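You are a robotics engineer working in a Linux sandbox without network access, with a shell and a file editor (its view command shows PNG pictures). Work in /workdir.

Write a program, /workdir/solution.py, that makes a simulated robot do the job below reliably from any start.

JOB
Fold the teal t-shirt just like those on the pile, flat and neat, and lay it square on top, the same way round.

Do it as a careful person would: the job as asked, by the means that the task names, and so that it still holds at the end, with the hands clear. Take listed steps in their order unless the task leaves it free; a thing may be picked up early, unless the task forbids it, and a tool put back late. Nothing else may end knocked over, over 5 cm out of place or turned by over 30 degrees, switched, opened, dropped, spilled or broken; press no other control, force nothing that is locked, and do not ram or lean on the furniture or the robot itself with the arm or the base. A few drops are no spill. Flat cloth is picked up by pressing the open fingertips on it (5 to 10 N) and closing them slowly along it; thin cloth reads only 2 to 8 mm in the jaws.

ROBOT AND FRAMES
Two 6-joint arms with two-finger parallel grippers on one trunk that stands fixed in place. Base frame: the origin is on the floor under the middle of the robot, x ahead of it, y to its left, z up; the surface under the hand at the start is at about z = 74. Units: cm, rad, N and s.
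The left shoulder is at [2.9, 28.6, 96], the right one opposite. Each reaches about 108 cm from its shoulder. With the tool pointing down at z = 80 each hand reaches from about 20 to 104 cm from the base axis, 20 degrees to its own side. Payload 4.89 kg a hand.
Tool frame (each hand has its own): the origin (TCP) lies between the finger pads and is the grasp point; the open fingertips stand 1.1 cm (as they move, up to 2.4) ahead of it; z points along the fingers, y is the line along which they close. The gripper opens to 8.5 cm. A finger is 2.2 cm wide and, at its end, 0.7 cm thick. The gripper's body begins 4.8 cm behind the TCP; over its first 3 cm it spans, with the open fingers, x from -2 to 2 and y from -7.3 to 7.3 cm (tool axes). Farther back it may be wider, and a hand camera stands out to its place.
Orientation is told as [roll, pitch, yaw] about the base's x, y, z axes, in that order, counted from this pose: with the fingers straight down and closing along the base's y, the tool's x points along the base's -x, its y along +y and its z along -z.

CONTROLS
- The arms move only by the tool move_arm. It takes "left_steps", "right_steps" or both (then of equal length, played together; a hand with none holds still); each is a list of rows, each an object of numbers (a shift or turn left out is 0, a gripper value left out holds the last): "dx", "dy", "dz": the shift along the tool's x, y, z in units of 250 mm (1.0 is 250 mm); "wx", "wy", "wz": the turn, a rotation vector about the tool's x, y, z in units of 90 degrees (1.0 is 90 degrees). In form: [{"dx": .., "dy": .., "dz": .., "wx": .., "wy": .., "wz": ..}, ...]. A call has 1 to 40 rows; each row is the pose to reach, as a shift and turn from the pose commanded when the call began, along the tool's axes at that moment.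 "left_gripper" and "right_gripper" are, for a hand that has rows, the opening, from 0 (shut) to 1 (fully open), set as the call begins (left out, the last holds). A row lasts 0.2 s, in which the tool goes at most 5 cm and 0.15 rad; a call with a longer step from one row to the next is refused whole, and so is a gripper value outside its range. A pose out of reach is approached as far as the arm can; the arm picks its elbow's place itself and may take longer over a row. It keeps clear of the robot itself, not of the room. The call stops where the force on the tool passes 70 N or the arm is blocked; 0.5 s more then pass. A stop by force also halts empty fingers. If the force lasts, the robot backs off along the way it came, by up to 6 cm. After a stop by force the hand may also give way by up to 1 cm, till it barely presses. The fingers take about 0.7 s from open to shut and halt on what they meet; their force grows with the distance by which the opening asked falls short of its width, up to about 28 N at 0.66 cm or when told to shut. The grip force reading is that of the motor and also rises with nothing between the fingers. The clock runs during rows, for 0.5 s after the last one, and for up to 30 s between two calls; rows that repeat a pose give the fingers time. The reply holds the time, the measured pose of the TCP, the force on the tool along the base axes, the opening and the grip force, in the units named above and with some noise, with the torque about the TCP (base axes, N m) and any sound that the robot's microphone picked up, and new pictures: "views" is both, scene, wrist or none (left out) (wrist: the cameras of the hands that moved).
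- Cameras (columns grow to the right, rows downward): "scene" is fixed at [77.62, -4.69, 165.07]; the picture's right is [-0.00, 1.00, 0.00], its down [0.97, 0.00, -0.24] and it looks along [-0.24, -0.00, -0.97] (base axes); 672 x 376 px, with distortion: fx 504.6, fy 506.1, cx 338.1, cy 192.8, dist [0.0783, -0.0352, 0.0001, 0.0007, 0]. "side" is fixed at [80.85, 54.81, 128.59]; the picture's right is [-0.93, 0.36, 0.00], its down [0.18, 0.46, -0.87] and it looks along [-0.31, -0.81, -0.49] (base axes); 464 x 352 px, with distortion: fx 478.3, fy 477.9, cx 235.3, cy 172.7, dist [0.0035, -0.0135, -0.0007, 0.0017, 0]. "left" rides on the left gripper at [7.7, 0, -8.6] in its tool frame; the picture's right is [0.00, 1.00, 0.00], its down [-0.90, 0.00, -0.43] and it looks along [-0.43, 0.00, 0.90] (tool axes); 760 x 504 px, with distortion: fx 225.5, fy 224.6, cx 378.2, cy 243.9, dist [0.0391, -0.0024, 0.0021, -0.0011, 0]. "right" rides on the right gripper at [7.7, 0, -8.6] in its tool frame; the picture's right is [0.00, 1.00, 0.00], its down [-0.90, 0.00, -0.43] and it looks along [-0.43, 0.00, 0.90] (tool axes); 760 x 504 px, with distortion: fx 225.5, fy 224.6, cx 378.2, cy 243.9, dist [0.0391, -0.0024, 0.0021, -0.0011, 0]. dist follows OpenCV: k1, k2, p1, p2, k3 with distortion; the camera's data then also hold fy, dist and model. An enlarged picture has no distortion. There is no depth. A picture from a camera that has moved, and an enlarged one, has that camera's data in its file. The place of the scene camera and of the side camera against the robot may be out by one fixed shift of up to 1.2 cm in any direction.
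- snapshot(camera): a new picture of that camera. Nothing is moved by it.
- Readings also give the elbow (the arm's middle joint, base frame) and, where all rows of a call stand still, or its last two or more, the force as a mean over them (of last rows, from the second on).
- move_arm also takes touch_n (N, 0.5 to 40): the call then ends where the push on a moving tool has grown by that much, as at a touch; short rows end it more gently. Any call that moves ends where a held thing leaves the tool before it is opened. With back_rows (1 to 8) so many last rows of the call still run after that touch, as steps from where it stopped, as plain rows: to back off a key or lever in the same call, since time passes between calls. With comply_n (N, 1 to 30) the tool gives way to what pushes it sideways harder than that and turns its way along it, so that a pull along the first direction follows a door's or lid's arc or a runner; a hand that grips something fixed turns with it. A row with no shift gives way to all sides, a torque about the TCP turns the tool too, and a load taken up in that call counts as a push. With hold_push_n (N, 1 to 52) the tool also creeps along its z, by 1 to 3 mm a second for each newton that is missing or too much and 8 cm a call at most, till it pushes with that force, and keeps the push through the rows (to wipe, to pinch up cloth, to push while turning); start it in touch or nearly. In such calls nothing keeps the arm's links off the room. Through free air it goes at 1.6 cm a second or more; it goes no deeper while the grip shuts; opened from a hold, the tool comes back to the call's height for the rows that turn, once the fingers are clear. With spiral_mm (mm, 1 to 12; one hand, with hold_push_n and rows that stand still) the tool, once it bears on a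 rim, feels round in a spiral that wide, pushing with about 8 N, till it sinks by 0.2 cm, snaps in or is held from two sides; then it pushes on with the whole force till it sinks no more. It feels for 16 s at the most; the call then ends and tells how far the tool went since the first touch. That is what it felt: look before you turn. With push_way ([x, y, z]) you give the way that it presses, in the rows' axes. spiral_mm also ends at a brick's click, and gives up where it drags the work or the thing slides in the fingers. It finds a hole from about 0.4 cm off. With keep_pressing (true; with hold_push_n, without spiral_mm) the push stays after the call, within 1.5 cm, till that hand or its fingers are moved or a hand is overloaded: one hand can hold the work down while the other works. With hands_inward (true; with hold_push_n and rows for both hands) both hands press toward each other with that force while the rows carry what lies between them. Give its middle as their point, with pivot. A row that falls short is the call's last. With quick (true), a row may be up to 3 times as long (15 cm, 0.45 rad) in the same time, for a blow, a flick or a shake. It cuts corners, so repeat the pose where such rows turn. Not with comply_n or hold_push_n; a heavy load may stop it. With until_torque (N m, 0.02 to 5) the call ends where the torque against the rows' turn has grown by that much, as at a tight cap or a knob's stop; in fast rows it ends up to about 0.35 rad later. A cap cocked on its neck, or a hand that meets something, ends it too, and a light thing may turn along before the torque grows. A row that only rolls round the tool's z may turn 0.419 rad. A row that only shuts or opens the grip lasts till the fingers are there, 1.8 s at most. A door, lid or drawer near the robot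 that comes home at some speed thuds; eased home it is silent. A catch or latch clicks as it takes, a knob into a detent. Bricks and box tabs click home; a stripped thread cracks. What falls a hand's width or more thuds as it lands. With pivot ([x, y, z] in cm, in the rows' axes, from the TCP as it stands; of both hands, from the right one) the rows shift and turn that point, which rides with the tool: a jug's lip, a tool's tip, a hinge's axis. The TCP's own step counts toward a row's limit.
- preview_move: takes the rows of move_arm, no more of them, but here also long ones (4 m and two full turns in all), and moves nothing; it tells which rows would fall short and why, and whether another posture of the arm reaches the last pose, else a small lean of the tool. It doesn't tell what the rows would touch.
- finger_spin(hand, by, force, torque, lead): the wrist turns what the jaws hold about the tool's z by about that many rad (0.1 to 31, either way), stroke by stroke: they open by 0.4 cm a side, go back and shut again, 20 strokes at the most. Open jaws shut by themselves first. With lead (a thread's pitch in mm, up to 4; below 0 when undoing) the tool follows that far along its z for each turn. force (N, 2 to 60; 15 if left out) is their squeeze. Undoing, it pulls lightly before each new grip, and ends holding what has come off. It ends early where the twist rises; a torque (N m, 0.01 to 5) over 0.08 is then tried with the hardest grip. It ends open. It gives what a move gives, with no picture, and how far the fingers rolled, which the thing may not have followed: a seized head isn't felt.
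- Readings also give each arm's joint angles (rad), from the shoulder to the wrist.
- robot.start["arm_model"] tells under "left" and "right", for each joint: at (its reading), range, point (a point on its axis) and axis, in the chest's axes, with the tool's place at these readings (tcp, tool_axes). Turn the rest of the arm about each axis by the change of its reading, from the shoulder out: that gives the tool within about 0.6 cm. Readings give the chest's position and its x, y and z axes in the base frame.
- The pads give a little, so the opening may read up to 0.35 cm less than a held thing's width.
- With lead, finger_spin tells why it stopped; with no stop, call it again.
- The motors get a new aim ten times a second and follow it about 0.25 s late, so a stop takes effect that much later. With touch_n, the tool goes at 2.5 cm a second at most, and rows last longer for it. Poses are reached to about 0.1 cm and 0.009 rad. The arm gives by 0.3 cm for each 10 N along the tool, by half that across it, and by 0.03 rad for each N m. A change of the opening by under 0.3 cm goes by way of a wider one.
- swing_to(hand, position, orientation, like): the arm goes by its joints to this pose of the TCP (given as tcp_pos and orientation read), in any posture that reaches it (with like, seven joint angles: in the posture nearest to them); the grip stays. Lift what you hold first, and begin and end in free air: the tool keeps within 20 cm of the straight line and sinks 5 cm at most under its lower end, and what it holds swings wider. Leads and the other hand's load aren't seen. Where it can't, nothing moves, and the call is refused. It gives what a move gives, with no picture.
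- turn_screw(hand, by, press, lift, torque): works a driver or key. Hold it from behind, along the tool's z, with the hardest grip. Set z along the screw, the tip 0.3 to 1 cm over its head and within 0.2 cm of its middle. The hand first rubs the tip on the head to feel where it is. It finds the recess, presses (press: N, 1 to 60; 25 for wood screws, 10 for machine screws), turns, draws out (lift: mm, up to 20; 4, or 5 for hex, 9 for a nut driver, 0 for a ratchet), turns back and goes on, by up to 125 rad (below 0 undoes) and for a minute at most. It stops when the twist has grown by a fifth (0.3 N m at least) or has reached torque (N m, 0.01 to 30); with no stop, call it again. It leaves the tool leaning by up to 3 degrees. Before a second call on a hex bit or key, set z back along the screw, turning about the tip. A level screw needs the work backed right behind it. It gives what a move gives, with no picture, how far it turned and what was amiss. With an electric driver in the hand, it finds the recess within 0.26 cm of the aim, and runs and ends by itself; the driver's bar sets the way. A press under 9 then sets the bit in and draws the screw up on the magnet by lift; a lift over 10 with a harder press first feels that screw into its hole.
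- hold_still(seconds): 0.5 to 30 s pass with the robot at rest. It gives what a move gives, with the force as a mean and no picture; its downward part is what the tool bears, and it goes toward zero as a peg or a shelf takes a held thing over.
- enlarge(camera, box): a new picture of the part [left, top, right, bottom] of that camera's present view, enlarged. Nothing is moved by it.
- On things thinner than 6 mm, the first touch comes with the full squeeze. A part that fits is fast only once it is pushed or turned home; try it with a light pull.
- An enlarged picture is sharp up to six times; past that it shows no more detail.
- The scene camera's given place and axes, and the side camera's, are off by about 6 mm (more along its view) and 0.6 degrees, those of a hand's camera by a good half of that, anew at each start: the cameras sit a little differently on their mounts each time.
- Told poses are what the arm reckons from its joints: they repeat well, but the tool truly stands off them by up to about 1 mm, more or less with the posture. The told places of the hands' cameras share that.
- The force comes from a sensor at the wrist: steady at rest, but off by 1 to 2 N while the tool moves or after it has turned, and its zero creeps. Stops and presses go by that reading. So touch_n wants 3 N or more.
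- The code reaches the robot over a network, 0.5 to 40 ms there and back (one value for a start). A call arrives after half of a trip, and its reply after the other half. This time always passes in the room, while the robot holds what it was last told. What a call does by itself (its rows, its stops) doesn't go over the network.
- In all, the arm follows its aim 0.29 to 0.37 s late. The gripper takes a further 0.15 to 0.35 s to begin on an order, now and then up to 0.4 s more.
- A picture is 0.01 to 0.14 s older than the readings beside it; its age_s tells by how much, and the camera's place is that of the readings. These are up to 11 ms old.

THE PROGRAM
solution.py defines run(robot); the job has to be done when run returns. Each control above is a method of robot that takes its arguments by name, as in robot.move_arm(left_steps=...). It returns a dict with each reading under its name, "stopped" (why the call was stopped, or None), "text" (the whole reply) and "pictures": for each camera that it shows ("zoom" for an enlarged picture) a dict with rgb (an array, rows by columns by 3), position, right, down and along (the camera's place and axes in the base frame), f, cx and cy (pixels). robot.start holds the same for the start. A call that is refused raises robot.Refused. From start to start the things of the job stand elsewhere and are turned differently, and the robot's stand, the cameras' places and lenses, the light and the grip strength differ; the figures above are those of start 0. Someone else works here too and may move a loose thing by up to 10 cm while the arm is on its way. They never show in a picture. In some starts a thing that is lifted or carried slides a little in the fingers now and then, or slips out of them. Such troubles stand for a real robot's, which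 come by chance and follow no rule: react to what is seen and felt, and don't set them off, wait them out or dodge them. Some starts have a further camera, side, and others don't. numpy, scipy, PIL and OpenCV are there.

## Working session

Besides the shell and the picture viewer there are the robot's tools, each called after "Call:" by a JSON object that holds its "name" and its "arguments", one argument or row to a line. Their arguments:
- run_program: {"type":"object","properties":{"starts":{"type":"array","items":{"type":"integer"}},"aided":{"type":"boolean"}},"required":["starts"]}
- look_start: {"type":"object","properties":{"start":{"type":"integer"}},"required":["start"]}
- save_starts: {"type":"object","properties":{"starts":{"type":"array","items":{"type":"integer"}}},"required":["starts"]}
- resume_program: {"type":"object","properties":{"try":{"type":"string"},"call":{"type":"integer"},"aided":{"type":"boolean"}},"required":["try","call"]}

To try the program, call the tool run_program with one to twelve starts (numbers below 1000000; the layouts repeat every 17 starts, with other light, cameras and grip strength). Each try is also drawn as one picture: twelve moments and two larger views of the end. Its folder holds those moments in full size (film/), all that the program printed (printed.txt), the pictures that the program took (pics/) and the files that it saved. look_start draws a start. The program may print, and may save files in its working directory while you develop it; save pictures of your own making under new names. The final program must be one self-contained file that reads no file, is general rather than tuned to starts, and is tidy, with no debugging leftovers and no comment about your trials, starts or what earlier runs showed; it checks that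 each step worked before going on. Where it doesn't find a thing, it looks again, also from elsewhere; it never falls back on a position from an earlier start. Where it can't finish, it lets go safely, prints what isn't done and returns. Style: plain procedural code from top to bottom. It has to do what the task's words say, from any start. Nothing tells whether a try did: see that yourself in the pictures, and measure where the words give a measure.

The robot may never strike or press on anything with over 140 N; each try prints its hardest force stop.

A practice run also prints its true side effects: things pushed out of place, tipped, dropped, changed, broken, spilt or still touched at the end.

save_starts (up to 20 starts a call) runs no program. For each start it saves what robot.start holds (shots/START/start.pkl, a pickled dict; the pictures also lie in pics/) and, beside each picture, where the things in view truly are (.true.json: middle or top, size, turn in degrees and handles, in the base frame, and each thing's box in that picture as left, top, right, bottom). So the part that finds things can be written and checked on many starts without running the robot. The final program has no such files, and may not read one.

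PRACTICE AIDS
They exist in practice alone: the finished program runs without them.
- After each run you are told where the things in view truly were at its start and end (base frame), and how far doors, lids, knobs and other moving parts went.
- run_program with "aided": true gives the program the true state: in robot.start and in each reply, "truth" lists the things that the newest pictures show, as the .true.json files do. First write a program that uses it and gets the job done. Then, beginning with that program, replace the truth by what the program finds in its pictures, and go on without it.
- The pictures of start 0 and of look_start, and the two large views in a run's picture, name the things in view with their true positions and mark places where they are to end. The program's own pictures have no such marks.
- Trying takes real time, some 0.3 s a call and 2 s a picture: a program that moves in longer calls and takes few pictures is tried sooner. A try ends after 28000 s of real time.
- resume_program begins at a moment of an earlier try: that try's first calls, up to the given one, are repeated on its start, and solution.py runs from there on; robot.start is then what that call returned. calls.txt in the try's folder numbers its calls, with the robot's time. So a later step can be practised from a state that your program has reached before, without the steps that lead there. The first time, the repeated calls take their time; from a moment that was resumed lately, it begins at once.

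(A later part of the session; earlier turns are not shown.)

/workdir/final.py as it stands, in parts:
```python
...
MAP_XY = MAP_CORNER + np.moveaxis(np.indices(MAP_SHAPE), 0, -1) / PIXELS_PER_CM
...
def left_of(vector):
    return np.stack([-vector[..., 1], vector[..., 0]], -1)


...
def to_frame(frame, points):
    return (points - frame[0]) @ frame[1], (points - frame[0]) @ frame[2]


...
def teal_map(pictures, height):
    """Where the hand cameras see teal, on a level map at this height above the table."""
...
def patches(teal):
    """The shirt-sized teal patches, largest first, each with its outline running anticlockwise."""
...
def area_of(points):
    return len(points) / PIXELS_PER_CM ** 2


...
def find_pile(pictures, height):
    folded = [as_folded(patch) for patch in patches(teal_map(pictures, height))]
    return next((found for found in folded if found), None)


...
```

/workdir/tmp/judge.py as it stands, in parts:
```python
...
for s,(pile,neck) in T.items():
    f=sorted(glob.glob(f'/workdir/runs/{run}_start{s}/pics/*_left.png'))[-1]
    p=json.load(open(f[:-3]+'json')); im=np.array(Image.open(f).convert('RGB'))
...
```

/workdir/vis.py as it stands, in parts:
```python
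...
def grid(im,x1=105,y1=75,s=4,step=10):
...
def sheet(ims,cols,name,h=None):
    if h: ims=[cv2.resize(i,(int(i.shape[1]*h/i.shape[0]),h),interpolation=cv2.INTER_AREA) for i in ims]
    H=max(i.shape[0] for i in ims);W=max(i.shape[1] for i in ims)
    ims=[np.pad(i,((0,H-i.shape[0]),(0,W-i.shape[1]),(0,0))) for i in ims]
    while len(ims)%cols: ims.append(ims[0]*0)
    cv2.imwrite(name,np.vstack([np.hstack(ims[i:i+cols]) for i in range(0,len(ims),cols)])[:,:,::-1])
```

View /workdir/tmp/a.png

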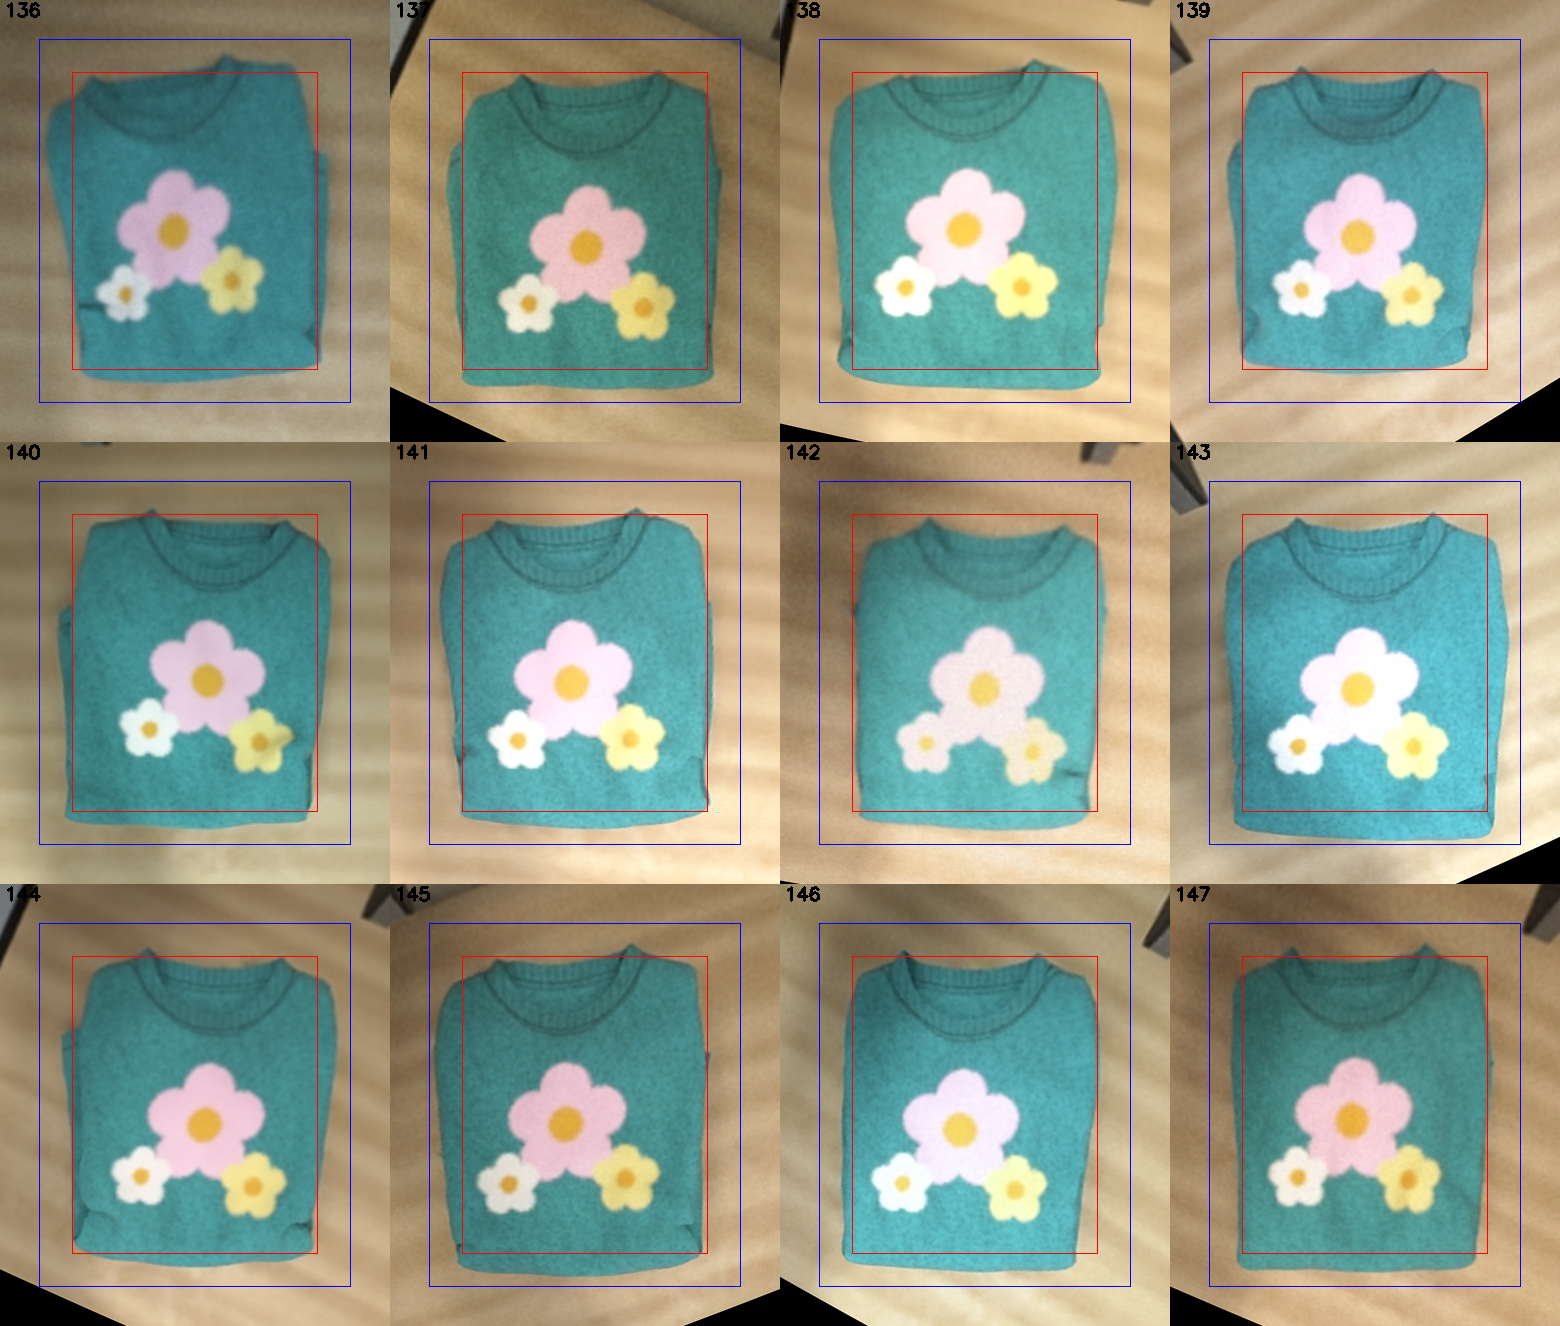

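```bash
cd /workdir && ls runs/031_start136/pics | tr '\n' ' ' | sed 's/[0-9]*_[a-z]*.json//g'; echo; cat vis.py; cat > tmp/replay.py <<'EOF'
"""Redo the calibration from the saved pictures."""
import sys,glob,json,numpy as np,cv2
sys.path.insert(0,'/workdir'); import final as F
from PIL import Image
def load(f):
    p=json.load(open(f[:-3]+'json')); p['rgb']=np.array(Image.open(f).convert('RGB')); p['position']=np.array(p['position']); return p
P={0:(74.4,35.5,-89),1:(80,44.5,-68),2:(61.9,40,-78),3:(72.1,29.9,-121),4:(76.2,45.7,-98),5:(68.2,44.6,-87),6:(63.2,35.1,-81),7:(66.6,40.9,-114),8:(71.3,43.9,-70),9:(77.8,37.1,-110),10:(62.8,37.4,-61),11:(63.7,39.5,-67),12:(70.5,28.4,-73),13:(60.9,33.8,-105),14:(57.2,50.2,-90),15:(57.3,48.7,-100),16:(71.9,44.5,-67)}
def cal(d):
    out={}
    for h in ('left','right'):
        ps=[load(f) for f in sorted(glob.glob(f'{d}/pics/*_{h}.png'))[:7]]
        k=[i for i,p in enumerate(ps) if abs(p['right'][0])>0.99][:2]
        if len(k)<2: out[h]=(np.zeros(2),0,0); continue
        a,b=ps[k[0]],ps[k[1]]
        teal=F.teal_map([a],3); pt=min(F.patches(teal),key=lambda q:np.linalg.norm(q['middle']-a['position'][:2]))
        below=np.linalg.norm(F.MAP_XY-pt['middle'],axis=-1)<16
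        A,B=(F.MAP_XY[below&(F.teal_map([p],3)>0)] for p in (a,b))
        out[h]=(F.left_of(A.mean(0)-B.mean(0))/2,F.area_of(A),F.area_of(B))
    return out
def fixed(p,e):
    r=np.array(p['right']); return dict(p,position=p['position']-e[0]*np.cross(r,[0,0,1])-e[1]*r)
if __name__=='__main__':
  for d in sorted(glob.glob(f'/workdir/runs/{sys.argv[1]}_start*')):
    s=int(d.split('start')[1]); c=cal(d)
    ps=[load(f) for f in sorted(glob.glob(f'{d}/pics/*_left.png'))[:4]]
    found=F.find_pile([ps[2]],2.05); raw=found['frame'][0]-P[s%17][:2]
    cor=F.find_pile([fixed(ps[2],c['left'][0])],2.05)['frame'][0]-P[s%17][:2]
    print(s,*[(h[0],v[0].round(2).tolist(),round(v[1]),round(v[2])) for h,v in c.items()],'pile err raw',raw.round(2),'cal',cor.round(2),'size %.2f %.2f'%(found['width'],found['length']))
EOF
python3 tmp/replay.py 031; python3 tmp/replay.py 029
```

```text
 000_left.png  000_right.png  000_scene.png  000_side.png  001_left.png  001_right.png  006_left.png  008_left.png  008_right.png  009_left.png  009_right.png  011_left.png  011_right.png  013_left.png  013_right.png  014_left.png  014_right.png  015_left.png  015_right.png  022_right.png  031_right.png  034_left.png  034_right.png  044_left.png  044_right.png  052_left.png  052_right.png  059_left.png  059_right.png  066_left.png  066_right.png  072_left.png  072_right.png  079_left.png  080_left.png  080_right.png  095_left.png  101_left.png 
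import numpy as np, cv2, json, pickle
def load(path):
    p=json.load(open(path.replace('.png','.json'))); p={k:(np.array(v) if isinstance(v,list) else v) for k,v in p.items()}
    p['rgb']=cv2.imread(path)[:,:,::-1].copy(); return p
def project(p,P):
    d=np.asarray(P,float)-p['position']
    z=d@p['along']; zz=np.where(z>1e-3,z,np.nan)
    x=d@p['right']/zz; y=d@p['down']/zz
    k1,k2,p1,p2,k3=p.get('dist',np.zeros(5))
    r2=x*x+y*y; g=1+k1*r2+k2*r2*r2+k3*r2**3
    g=np.where(r2<(5 if p['f']<300 else 1.2),g,np.nan)
    u=x*g+2*p1*x*y+p2*(r2+2*x*x); v=y*g+p1*(r2+2*y*y)+2*p2*x*y
    return np.stack([u*p['f']+p['cx'],v*p.get('fy',p['f'])+p['cy']],-1)
def top(p,z=74.3,x0=10,x1=105,y0=-75,y1=75,s=4):
    X,Y=np.meshgrid(x1-np.arange(int((x1-x0)*s))/s,y1-np.arange(int((y1-y0)*s))/s,indexing='ij')
    uv=np.nan_to_num(project(p,np.stack([X,Y,X*0+z],-1)),nan=-10).astype(np.float32)
    return cv2.remap(p['rgb'],uv[...,0],uv[...,1],cv2.INTER_LINEAR)
def grid(im,x1=105,y1=75,s=4,step=10):
    im=np.ascontiguousarray(im)
    for x in range(0,120,step):
        r=int((x1-x)*s); 
        if 0<=r<im.shape[0]: im[r,::4]=255; cv2.putText(im,str(x),(0,r),0,0.35,(255,0,0))
    for y in range(-80,90,step):
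        c=int((y1-y)*s)
        if 0<=c<im.shape[1]: im[::4,c]=255; cv2.putText(im,str(y),(c,10),0,0.35,(255,0,0))
    return im
def sheet(ims,cols,name,h=None):
    if h: ims=[cv2.resize(i,(int(i.shape[1]*h/i.shape[0]),h),interpolation=cv2.INTER_AREA) for i in ims]
    H=max(i.shape[0] for i in ims);W=max(i.shape[1] for i in ims)
    ims=[np.pad(i,((0,H-i.shape[0]),(0,W-i.shape[1]),(0,0))) for i in ims]
    while len(ims)%cols: ims.append(ims[0]*0)
    cv2.imwrite(name,np.vstack([np.hstack(ims[i:i+cols]) for i in range(0,len(ims),cols)])[:,:,::-1])
136 ('l', [-0.18, 0.1], 281, 281) ('r', [-0.15, -0.66], 250, 252) pile err raw [-0.23 -0.01] cal [-0.08 -0.21] size 18.67 22.39
137 ('l', [-0.0, -0.4], 279, 278) ('r', [-0.76, -0.01], 265, 261) pile err raw [-0.1  -0.45] cal [-0.08 -0.03] size 18.44 22.17
138 ('l', [-0.17, -0.3], 282, 284) ('r', [-0.26, -0.39], 264, 262) pile err raw [-0.14 -0.48] cal [-0.02 -0.17] size 18.63 22.52
139 ('l', [0.19, -0.26], 265, 264) ('r', [-0.06, 0.17], 261, 258) pile err raw [ 0.32 -0.09] cal [0.15 0.21] size 17.98 21.69
140 ('l', [-0.24, 0.3], 277, 276) ('r', [0.19, -0.14], 266, 266) pile err raw [-0.31  0.43] cal [-0.02  0.02] size 18.39 21.99
141 ('l', [-0.1, 0.45], 278, 278) ('r', [0.1, -0.42], 256, 255) pile err raw [-0.24  0.41] cal [-0.17 -0.03] size 18.45 22.18
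142 ('l', [-0.17, 0.03], 261, 262) ('r', [-0.38, -0.1], 269, 266) pile err raw [-0.55  0.11] cal [-0.4   0.08] size 17.97 21.59
143 ('l', [-0.8, -0.19], 286, 287) ('r', [-0.44, -0.11], 266, 267) pile err raw [-0.77  0.26] cal [0.05 0.47] size 18.64 22.47
144 ('l', [0.4, -0.17], 266, 268) ('r', [-0.46, 0.32], 272, 271) pile err raw [ 0.15 -0.3 ] cal [-0.29 -0.13] size 18.07 21.92
145 ('l', [0.02, 0.09], 282, 282) ('r', [-0.05, -0.28], 264, 263) pile err raw [0.14 0.13] cal [0.08 0.1 ] size 18.57 22.53
146 ('l', [0.12, 0.2], 271, 271) ('r', [-0.33, -0.18], 269, 268) pile err raw [-0.2   0.04] cal [-0.27 -0.16] size 18.09 21.78
147 ('l', [-0.21, -0.2], 268, 270) ('r', [-0.31, -0.2], 266, 263) pile err raw [-0.26 -0.05] cal [-0.01  0.11] size 18.23 21.93
119 ('l', [0.02, 0.36], 272, 272) ('r', [-0.0, -0.03], 262, 262) pile err raw [-0.06  0.34] cal [-0.14 -0.04] size 18.23 21.73
120 ('l', [0.05, -0.15], 271, 270) ('r', [0.23, -0.11], 263, 262) pile err raw [ 0.   -0.29] cal [-0.05 -0.11] size 18.13 21.83
122 ('l', [0.26, 0.06], 266, 266) ('r', [0.02, 0.27], 259, 259) pile err raw [0.16 0.49] cal [-0.1   0.43] size 18.01 21.77
123 ('l', [0.0, 0.0], 0, 0) ('r', [0.0, 0.0], 0, 0) pile err raw [-0.22 -0.1 ] cal [-0.22 -0.1 ] size 18.26 21.95
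126 ('l', [0.0, 0.0], 0, 0) ('r', [0.0, 0.0], 0, 0) pile err raw [-0.55 -0.02] cal [-0.55 -0.02] size 17.89 21.61
127 ('l', [-0.4, -0.32], 285, 285) ('r', [-0.48, 0.01], 280, 280) pile err raw [-0.58 -0.22] cal [-0.17  0.03] size 18.62 22.39
129 ('l', [-0.03, -0.5], 266, 267) ('r', [0.39, -0.17], 257, 255) pile err raw [-0.3  -0.52] cal [-0.25 -0.03] size 18.09 21.90
130 ('l', [0.31, -0.08], 283, 283) ('r', [0.04, -0.15], 256, 256) pile err raw [ 0.08 -0.09] cal [-0.21 -0.03] size 18.52 22.29
131 ('l', [-0.24, -0.03], 272, 273) ('r', [-0.04, -0.44], 259, 258) pile err raw [-0.14 -0.1 ] cal [ 0.08 -0.06] size 18.17 21.92
133 ('l', [0.8, -0.29], 265, 265) ('r', [-0.46, 0.29], 259, 260) pile err raw [ 0.79 -0.21] cal [0.05 0.05] size 18.00 21.50
134 ('l', [0.19, 0.12], 272, 272) ('r', [-0.06, -0.5], 271, 270) pile err raw [0.13 0.3 ] cal [-0.01  0.24] size 18.10 21.87
135 ('l', [0.34, -0.41], 271, 270) ('r', [0.04, -0.15], 257, 254) pile err raw [ 0.1  -0.58] cal [-0.24 -0.15] size 18.20 21.86
```

```bash
cd /workdir && cat > tmp/stages.py <<'EOF'
import sys,glob,numpy as np,cv2
sys.path.insert(0,'/workdir'); sys.path.insert(0,'/workdir/tmp'); import vis,replay
run=sys.argv[1]; ims=[]
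for s in sys.argv[2].split(','):
    d=f'/workdir/runs/{run}_start{s}'; c=replay.cal(d)
    fs=[f for f in sorted(glob.glob(d+'/pics/*_left.png')) if glob.glob(f.replace('left','right'))]
    for f in fs[-5:]:
        a,b=(vis.top(replay.fixed(vis.load(f.replace('left',h)),c[h][0]),74.6,22,76,-28,28,7) for h in('left','right'))
        im=vis.grid(((a.astype(int)+b)//2).astype(np.uint8),76,28,7); cv2.putText(im,s,(20,30),0,0.7,(0,0,0),2); ims.append(im)
vis.sheet(ims,5,'/workdir/tmp/a.png')
EOF
python3 tmp/stages.py 031 136,140,142,145
```

```text
(no output)
```

View /workdir/tmp/a.png

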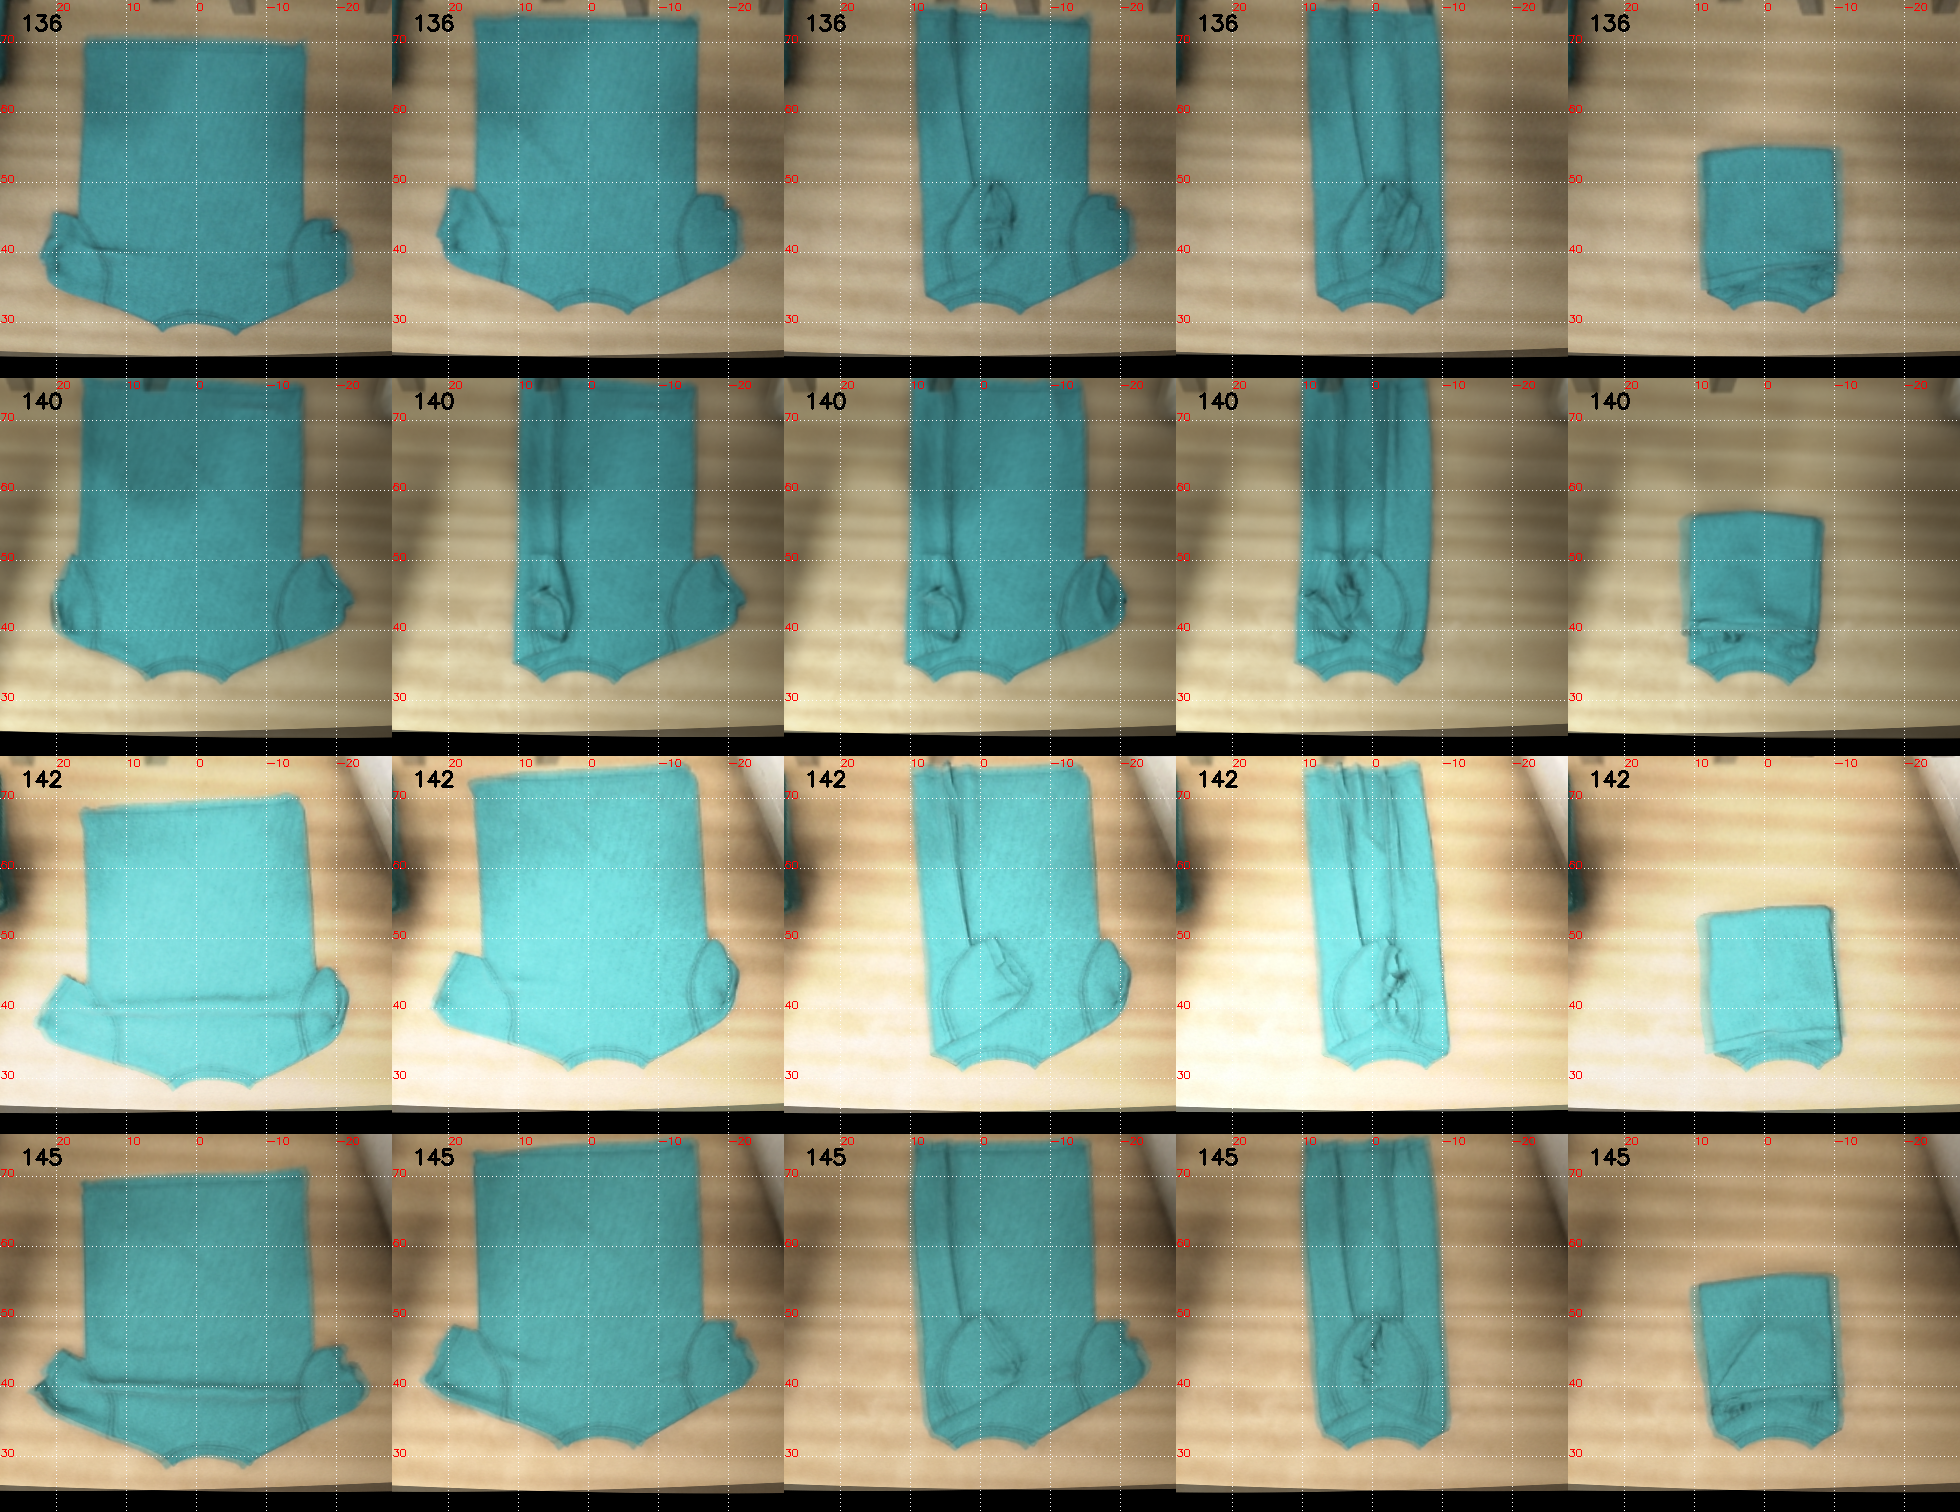

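```bash
cd /workdir && cat tmp/reg.py; python3 tmp/reg.py 025 026 029 2>&1 | tail -70; ls runs/031_start136/film; tail -22 runs/031_start136/calls.txt
```

```text
import sys,re,ast,glob,numpy as np
R=[]
for run in sys.argv[1:]:
  for d in sorted(glob.glob(f'runs/{run}_start*'),key=lambda s:int(s.split('start')[1])):
    L=open(d+'/log.txt').read().split('\n'); tp=None; hang=None; pos=None
    for i,l in enumerate(L):
        if l.startswith('LOOK'):
            m=re.match(r'LOOK ([\d.]+) (\[.*\]) (\[\(.*\)\]|\[\])$',l)
            if not m: continue
            sh=ast.literal_eval(m.group(2)); ps=ast.literal_eval(m.group(3))
            top=[p for p in ps if p[0][2]>76.5 and p[0][2]<78]
            if top: tp=top[0]
            if sh: T=sh[0]
        if l.startswith('PILE') and 'MOVED' not in l:
            m=re.match(r'PILE (\[.*?\]) (\S+)',l); est=np.array(ast.literal_eval(m.group(1))); eyaw=float(m.group(2)); tp0=tp
        if l.startswith('packet'): pk=float(l.split()[1]); pw=float(l.split()[-1]); Tp=T
        if l.startswith('HANG'): hang=[float(x) for x in l.split()[1:4]]; n=0
        if l.startswith('END') and hang:
            a=np.radians(tp0[1]+90); u=np.array([np.cos(a),np.sin(a)]); e=np.array([-u[1],u[0]]); c=np.array(tp0[0][:2])
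            cor=np.array(T[4])[:,:2]-c; al=cor@u; ac=cor@e; o=np.argsort(al)
            neck=np.array(T[2][:2])-c
            pe=est-c
            R.append((run,int(d.split('start')[1]),pe[0],pe[1],pe@u,pe@e,(eyaw-tp0[1]),pk,hang[2],hang[1],al[o[:2]].mean(),ac[o[:2]].mean(),neck@u,neck@e,ac.max(),ac.min(),pw,tp0[1]))
            hang=None
A=np.array([r[2:] for r in R]); 
for r in R: print(r[0],r[1],' '.join('%6.2f'%x for x in r[2:]))
names='ex ey e_al e_ac eyaw pk len nearcmd near near_ac neck neck_ac left right pw yaw'.split(); D=dict(zip(names,A.T))
print({k:(round(v.mean(),2),round(v.std(),2)) for k,v in D.items()})
def fit(y,xs):
    X=np.c_[np.array([D[x] for x in xs]).T,np.ones(len(A))]; b=np.linalg.lstsq(X,y,rcond=None)[0]; print(xs,b.round(2),'sd',y.std().round(2),'->',(y-X@b).std().round(2))
fit(D['near']-D['nearcmd'],['e_al']); fit(D['near']-D['nearcmd'],['e_al','len']); fit(D['neck'],['e_al','len']); fit(D['near_ac'],['e_ac']); fit(D['neck_ac'],['e_ac']);fit(D['neck_ac'],['e_ac','yaw','eyaw'])
025 51  -0.38   0.08  -0.38   0.09   0.41  21.87  21.78  -8.09 -11.20   0.25   9.12   1.24   9.77  -8.71  18.69 -89.00
025 52  -0.52   0.07  -0.45   0.27   0.26  21.38  21.23  -7.82 -11.16   0.34   9.87   0.48  10.28  -8.70  18.52 -67.00
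025 53  -0.41  -0.09  -0.42  -0.00  -0.03  22.79  21.93  -8.16 -12.48  -0.26   7.01  -0.67   8.91 -10.66  18.66 -78.00
025 55  -0.64   0.09  -0.65   0.03   0.57  22.84  22.66  -8.53 -12.04  -0.10   9.33   0.11  10.01  -9.69  19.34 -95.00
025 56  -0.87  -0.01  -0.87   0.04   0.24  23.15  22.96  -8.68 -12.63   0.76   9.44   2.41  11.74  -8.54  19.27 -87.00
025 57  -0.24   0.25  -0.20   0.28   0.37  22.43  22.26  -8.33 -11.53   0.05   9.88  -0.25   8.77  -9.05  19.08 -81.00
025 61  -0.62  -0.01  -0.55   0.29  -0.25  22.65  22.53  -8.46 -12.84   0.14   9.18   0.06   9.92  -8.76  19.05 -61.00
025 62  -0.28  -0.28  -0.37  -0.15  -0.23  23.72  23.53  -8.97 -12.25   0.20  10.21   2.29  10.86  -9.35  20.71 -67.00
025 63  -0.52  -0.17  -0.55  -0.01   0.10  22.38  22.25  -8.33 -11.75  -0.12   8.50   1.79  10.37  -8.79  19.31 -73.00
025 64  -0.47   0.56  -0.60   0.42   0.29  21.36  21.20  -7.80 -12.87  -0.65   7.22   0.49   9.75  -9.62  19.18 -105.00
025 65  -0.08  -0.20  -0.08  -0.20   0.00  21.73  21.58  -7.99 -11.85  -0.35   8.90   2.90  10.70  -9.00  19.07 -90.00
025 67  -0.75   0.02  -0.67   0.34   0.47  22.76  22.61  -8.50 -11.99   0.79  10.20  -0.12   9.91 -10.67  20.61 -65.00
026 68  -0.14   0.36  -0.13   0.36   0.74  23.33  23.12  -8.16 -10.80   0.29  11.70  -0.00  10.13  -8.73  19.43 -89.00
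026 69   0.00   0.05   0.02   0.05   0.66  23.11  22.94  -8.07 -10.52   1.07  11.88   0.62  10.10  -7.95  18.98 -66.00
026 70  -0.44   0.22  -0.38   0.31   0.56  23.17  22.95  -8.08 -11.79   1.02  10.10   1.33  10.31  -8.19  19.35 -78.00
026 71  -0.09  -0.06  -0.05  -0.10   0.48  23.68  23.50  -8.35 -11.28   0.52  10.36   1.21   9.51  -8.71  18.63 -121.00
026 73   0.34   0.44   0.36   0.42   0.66  24.21  24.02  -8.61 -10.51   0.15  12.06   0.87   9.73  -9.26  19.37 -87.00
026 74   0.27   0.66   0.37   0.61   1.02  22.51  22.35  -7.78 -11.65   0.58  10.36   0.18   9.87  -8.85  18.37 -81.00
026 75  -0.22   0.39  -0.36   0.27   0.45  22.84  22.68  -7.94 -11.18   0.28  10.76   2.38  10.22  -8.39  18.47 -114.00
026 77  -0.03   0.27  -0.12   0.24   0.72  22.72  22.56  -7.88 -11.31   0.09  10.60   0.99  10.84  -8.81  19.02 -110.00
026 80  -0.27  -0.30  -0.35  -0.21   0.63  22.85  22.63  -7.92 -11.38  -0.44  10.46  -0.69   8.66  -9.59  19.07 -73.00
026 81  -0.44  -0.25  -0.36  -0.36   0.89  22.84  22.63  -7.92 -11.78  -0.26   9.86   0.68   9.83  -9.64  19.01 -105.00
026 82  -0.04  -0.46  -0.04  -0.46   0.84  22.20  22.02  -7.61 -10.90  -1.50  10.90   0.70   8.70  -9.90  17.87 -90.00
026 83  -0.09   0.29  -0.14   0.27   0.01  23.56  23.33  -8.27  -7.08  -0.13  12.71  -0.09   9.66  -9.64  20.51 -100.00
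029 119  -0.14   0.00  -0.14   0.00  -1.00  22.25  22.05  -7.77 -10.93   1.09  10.40  -0.08  10.29  -8.87  18.65 -89.00
029 120  -0.15  -0.18  -0.21  -0.10   0.80  22.98  22.95  -8.22 -11.24   0.19  10.72   0.48  10.27  -9.57  19.06 -66.00
029 122  -0.10   0.28  -0.23   0.19   0.87  22.02  22.00  -7.75 -11.13   0.08   9.48   0.33  10.28  -8.64  18.24 -121.00
029 123  -0.34  -0.15  -0.33  -0.18  -0.59  22.76  22.52  -8.01 -11.38  -0.14  10.79   0.54   9.45  -9.37  18.53 -95.00
029 126  -0.59  -0.11  -0.49  -0.34  -0.30  21.66  21.54  -7.52 -11.44  -0.00   9.21  -1.26   8.85 -10.20  17.94 -114.00
029 127  -0.15   0.03  -0.13   0.09  -0.23  24.25  24.01  -8.75 -12.30   0.71  11.04   0.42  10.02  -9.87  20.32 -67.00
029 129  -0.27  -0.05  -0.26   0.09  -0.23  22.04  21.82  -7.66 -11.39  -0.03   9.79  -0.28   9.06  -9.99  19.32 -61.00
029 130  -0.23  -0.04  -0.23   0.05   0.63  23.34  23.16  -8.33 -11.26   0.22  10.71   0.67   9.61  -8.96  19.63 -67.00
029 131   0.13  -0.07   0.10  -0.10   0.29  22.93  22.77  -8.13 -11.06   0.09  11.47   0.57   9.52  -9.25  19.17 -73.00
029 133   0.05   0.05   0.05   0.05   0.00  21.88  21.70  -7.60 -10.55   0.90  10.20   0.30   9.50  -9.20  18.66 -90.00
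029 134   0.01   0.17  -0.02   0.17   0.55  22.95  22.80  -8.15 -11.15   0.73  10.61   0.86  10.76  -8.32  19.48 -100.00
029 135  -0.31  -0.25  -0.39  -0.10  -0.30  22.60  22.38  -7.94 -11.52   0.02  11.22   0.40   9.26  -9.22  19.39 -65.00
{'ex': (np.float64(-0.25), np.float64(0.27)), 'ey': (np.float64(0.04), np.float64(0.25)), 'e_al': (np.float64(-0.26), np.float64(0.27)), 'e_ac': (np.float64(0.07), np.float64(0.24)), 'eyaw': (np.float64(0.29), np.float64(0.46)), 'pk': (np.float64(22.72), np.float64(0.7)), 'len': (np.float64(22.53), np.float64(0.69)), 'nearcmd': (np.float64(-8.11), np.float64(0.34)), 'near': (np.float64(-11.39), np.float64(0.94)), 'near_ac': (np.float64(0.18), np.float64(0.52)), 'neck': (np.float64(10.17), np.float64(1.17)), 'neck_ac': (np.float64(0.61), np.float64(0.89)), 'left': (np.float64(9.87), np.float64(0.67)), 'right': (np.float64(-9.18), np.float64(0.64)), 'pw': (np.float64(19.11), np.float64(0.66)), 'yaw': (np.float64(-85.56), np.float64(17.48))}
['e_al'] [ 1.42 -2.92] sd 0.94 -> 0.86
['e_al', 'len'] [  1.07   0.51 -14.45] sd 0.94 -> 0.79
['e_al', 'len'] [ 1.86  0.88 -9.12] sd 1.17 -> 0.78
['e_ac'] [0.87 0.12] sd 0.52 -> 0.47
['e_ac'] [-0.2   0.62] sd 0.89 -> 0.89
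['e_ac', 'yaw', 'eyaw'] [-0.26 -0.    0.18  0.22] sd 0.89 -> 0.88
00_0s.png
01_17s.png
02_31s.png
03_53s.png
04_66s.png
05_88s.png
06_101s.png
07_127s.png
08_142s.png
09_172s.png
10_195s.png
11_225s.png
54 156.6 s move_arm
55 161.2 s move_arm
56 162.7 s move_arm
57 166.6 s move_arm
58 171.9 s move_arm
59 176.1 s move_arm
60 178.0 s move_arm
61 180.5 s move_arm
62 183.6 s move_arm
63 187.0 s move_arm
64 191.3 s move_arm
65 191.3 s preview_move
66 194.8 s move_arm
67 196.1 s move_arm
68 197.7 s move_arm
69 201.6 s move_arm
70 204.9 s move_arm
71 206.8 s move_arm
72 215.5 s move_arm
73 220.3 s move_arm
74 222.6 s move_arm
75 225.1 s move_arm
```

View /workdir/runs/031_start136/film.png

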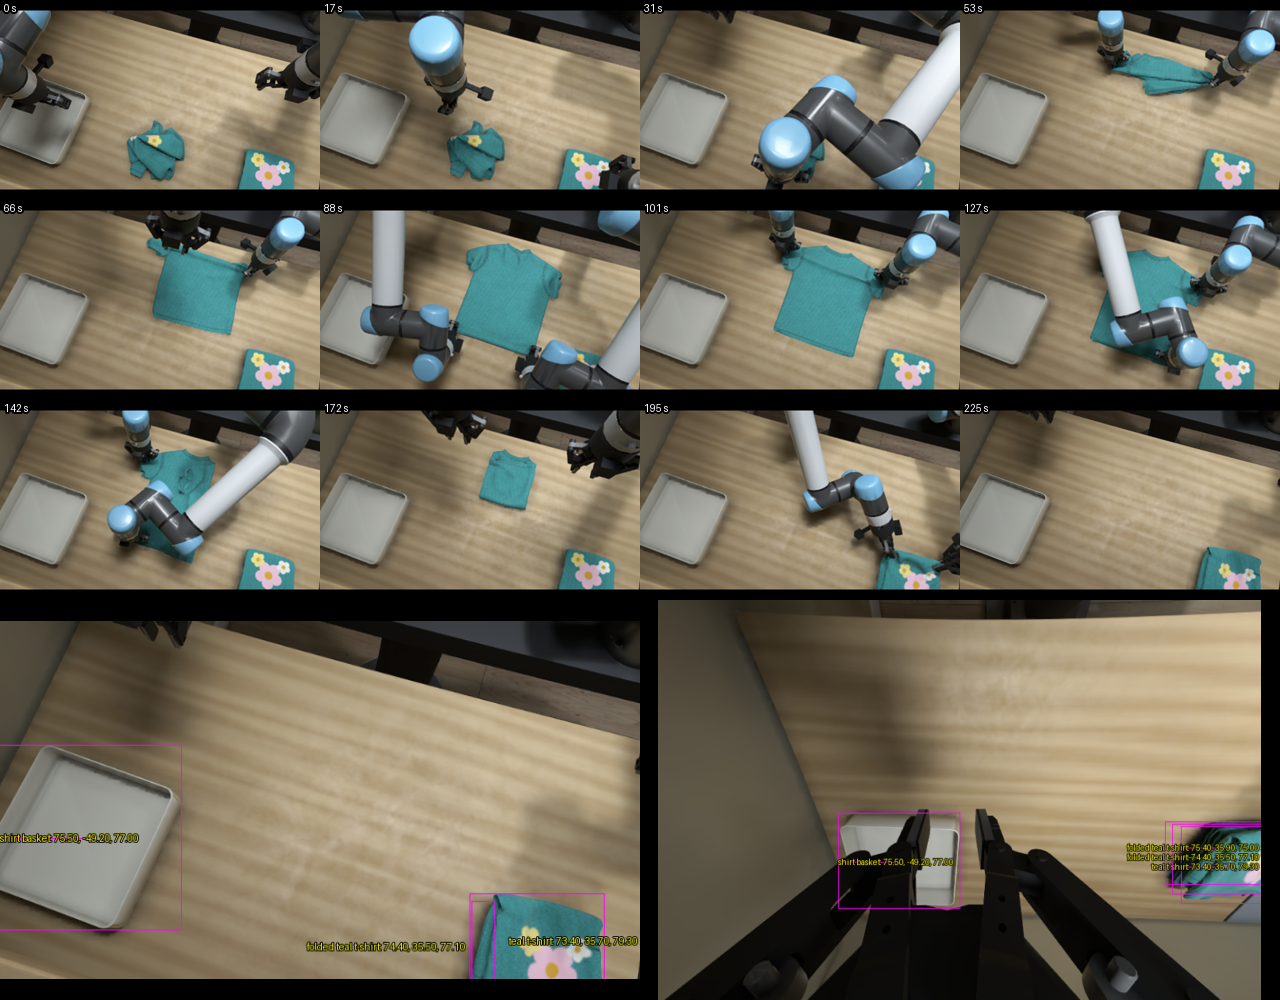

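```bash
cd /workdir && cat > tmp/cmp.py <<'EOF'
import sys,glob,json,numpy as np,cv2
sys.path.insert(0,'/workdir'); sys.path.insert(0,'/workdir/tmp'); import final as F, replay as R
for run in sys.argv[1:]:
  rows=[]
  for d in sorted(glob.glob(f'/workdir/runs/{run}_start*')):
    s=int(d.split('start')[1]); c=R.cal(d)
    fl=sorted(glob.glob(d+'/pics/*_left.png')); L=[R.fixed(R.load(f),c['left'][0]) for f in fl]
    both=[f for f in fl if glob.glob(f.replace('left','right'))]
    pics=lambda f:[R.fixed(R.load(f.replace('left',h)),c[h][0]) for h in('left','right')]
    def patch(f,h): return min(F.patches(F.teal_map(pics(f),h)),key=lambda q:abs(q['middle'][1]))
    pk=patch(both[-1],1.2); strip=patch(both[-2],0.6)
    size=lambda q:sorted(cv2.minAreaRect(q['outline'].astype(np.float32))[1])
    p0=F.find_pile([L[2]],2.05); 
    singles=[p for f,p in zip(fl,L) if f not in both]
    out=[p0['length'],size(strip)[1],*size(pk)]
    for p in singles[-2:]:
        e=F.find_pile([p],5.1)
        out+= [e['width'],e['length'],F.to_frame(e['frame'],e['flowers'])[0]] if e else [0,0,0]
    rows.append(out); print(run,s,np.round(out,2))
  print('mean',np.mean(rows,0).round(2))
EOF
python3 tmp/cmp.py 029 031
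```

```text
029 119 [21.69 43.6  18.59 22.26 19.   22.96  0.21 19.   22.95  0.23]
029 120 [21.86 44.11 19.   22.98 21.14 23.71  0.08 21.25 23.82  0.18]
029 122 [21.73 43.37 18.25 22.   19.3  22.16  0.2  19.36 22.56  0.11]
029 123 [21.95 43.42 18.5  22.74 19.29 23.88  0.81 19.3  24.08  0.77]
029 126 [2.161e+01 4.332e+01 1.794e+01 2.166e+01 1.952e+01 2.233e+01 1.000e-02
 1.959e+01 2.240e+01 8.000e-02]
029 127 [22.34 43.98 20.26 24.07 21.1  24.85 -0.11 21.18 24.59 -0.07]
029 129 [21.88 43.46 19.   21.91 20.   22.77  1.03 19.98 22.73  0.99]
029 130 [22.33 43.8  19.26 23.53 20.92 24.39  0.73 20.91 24.44  0.57]
029 131 [21.9  43.54 18.99 22.69 19.77 24.02  0.44 19.77 24.02  0.44]
029 133 [21.5  43.14 18.62 21.9  19.76 22.11  0.26 19.58 22.39  0.3 ]
029 134 [21.92 43.52 19.22 22.84 19.85 23.18 -0.34 19.93 23.23 -0.34]
029 135 [21.9  42.5  19.19 22.66 19.81 23.61  0.28 19.69 23.68  0.26]
mean [21.89 43.48 18.9  22.6  19.96 23.33  0.3  19.96 23.41  0.29]
031 136 [22.3  43.73 19.25 22.94 20.88 24.28  1.73 20.85 24.19  1.73]
031 137 [22.17 43.49 19.46 23.2  20.68 23.67 -0.28 20.66 23.73 -0.43]
031 138 [22.45 43.59 20.04 23.63 21.67 24.67  0.38 21.62 24.72  0.39]
031 139 [21.7  43.04 18.74 22.72 19.37 22.69 -0.26 19.55 22.81 -0.29]
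031 140 [22.13 43.78 19.26 23.95 20.38 24.03 -1.37 20.45 23.74 -1.28]
031 141 [22.19 42.8  19.6  22.32 20.29 23.66  0.42 20.39 23.64  0.39]
031 142 [21.66 43.53 18.4  22.58 18.87 22.97 -0.69 18.88 22.96 -0.76]
031 143 [22.47 43.62 20.43 23.52 21.41 24.5   0.81 21.43 24.5   0.71]
031 144 [21.83 43.74 19.13 23.17 20.72 23.41 -0.78 20.61 23.45 -0.81]
031 145 [22.44 43.85 18.93 24.26 20.55 24.42  0.77 20.54 24.51  0.64]
031 146 [21.89 43.85 19.75 23.21 19.32 23.96  0.56 19.33 24.03  0.57]
031 147 [21.97 43.49 18.48 23.68 19.55 24.17  0.59 19.56 24.36  0.62]
mean [22.1  43.54 19.29 23.27 20.31 23.87  0.16 20.32 23.89  0.12]
```

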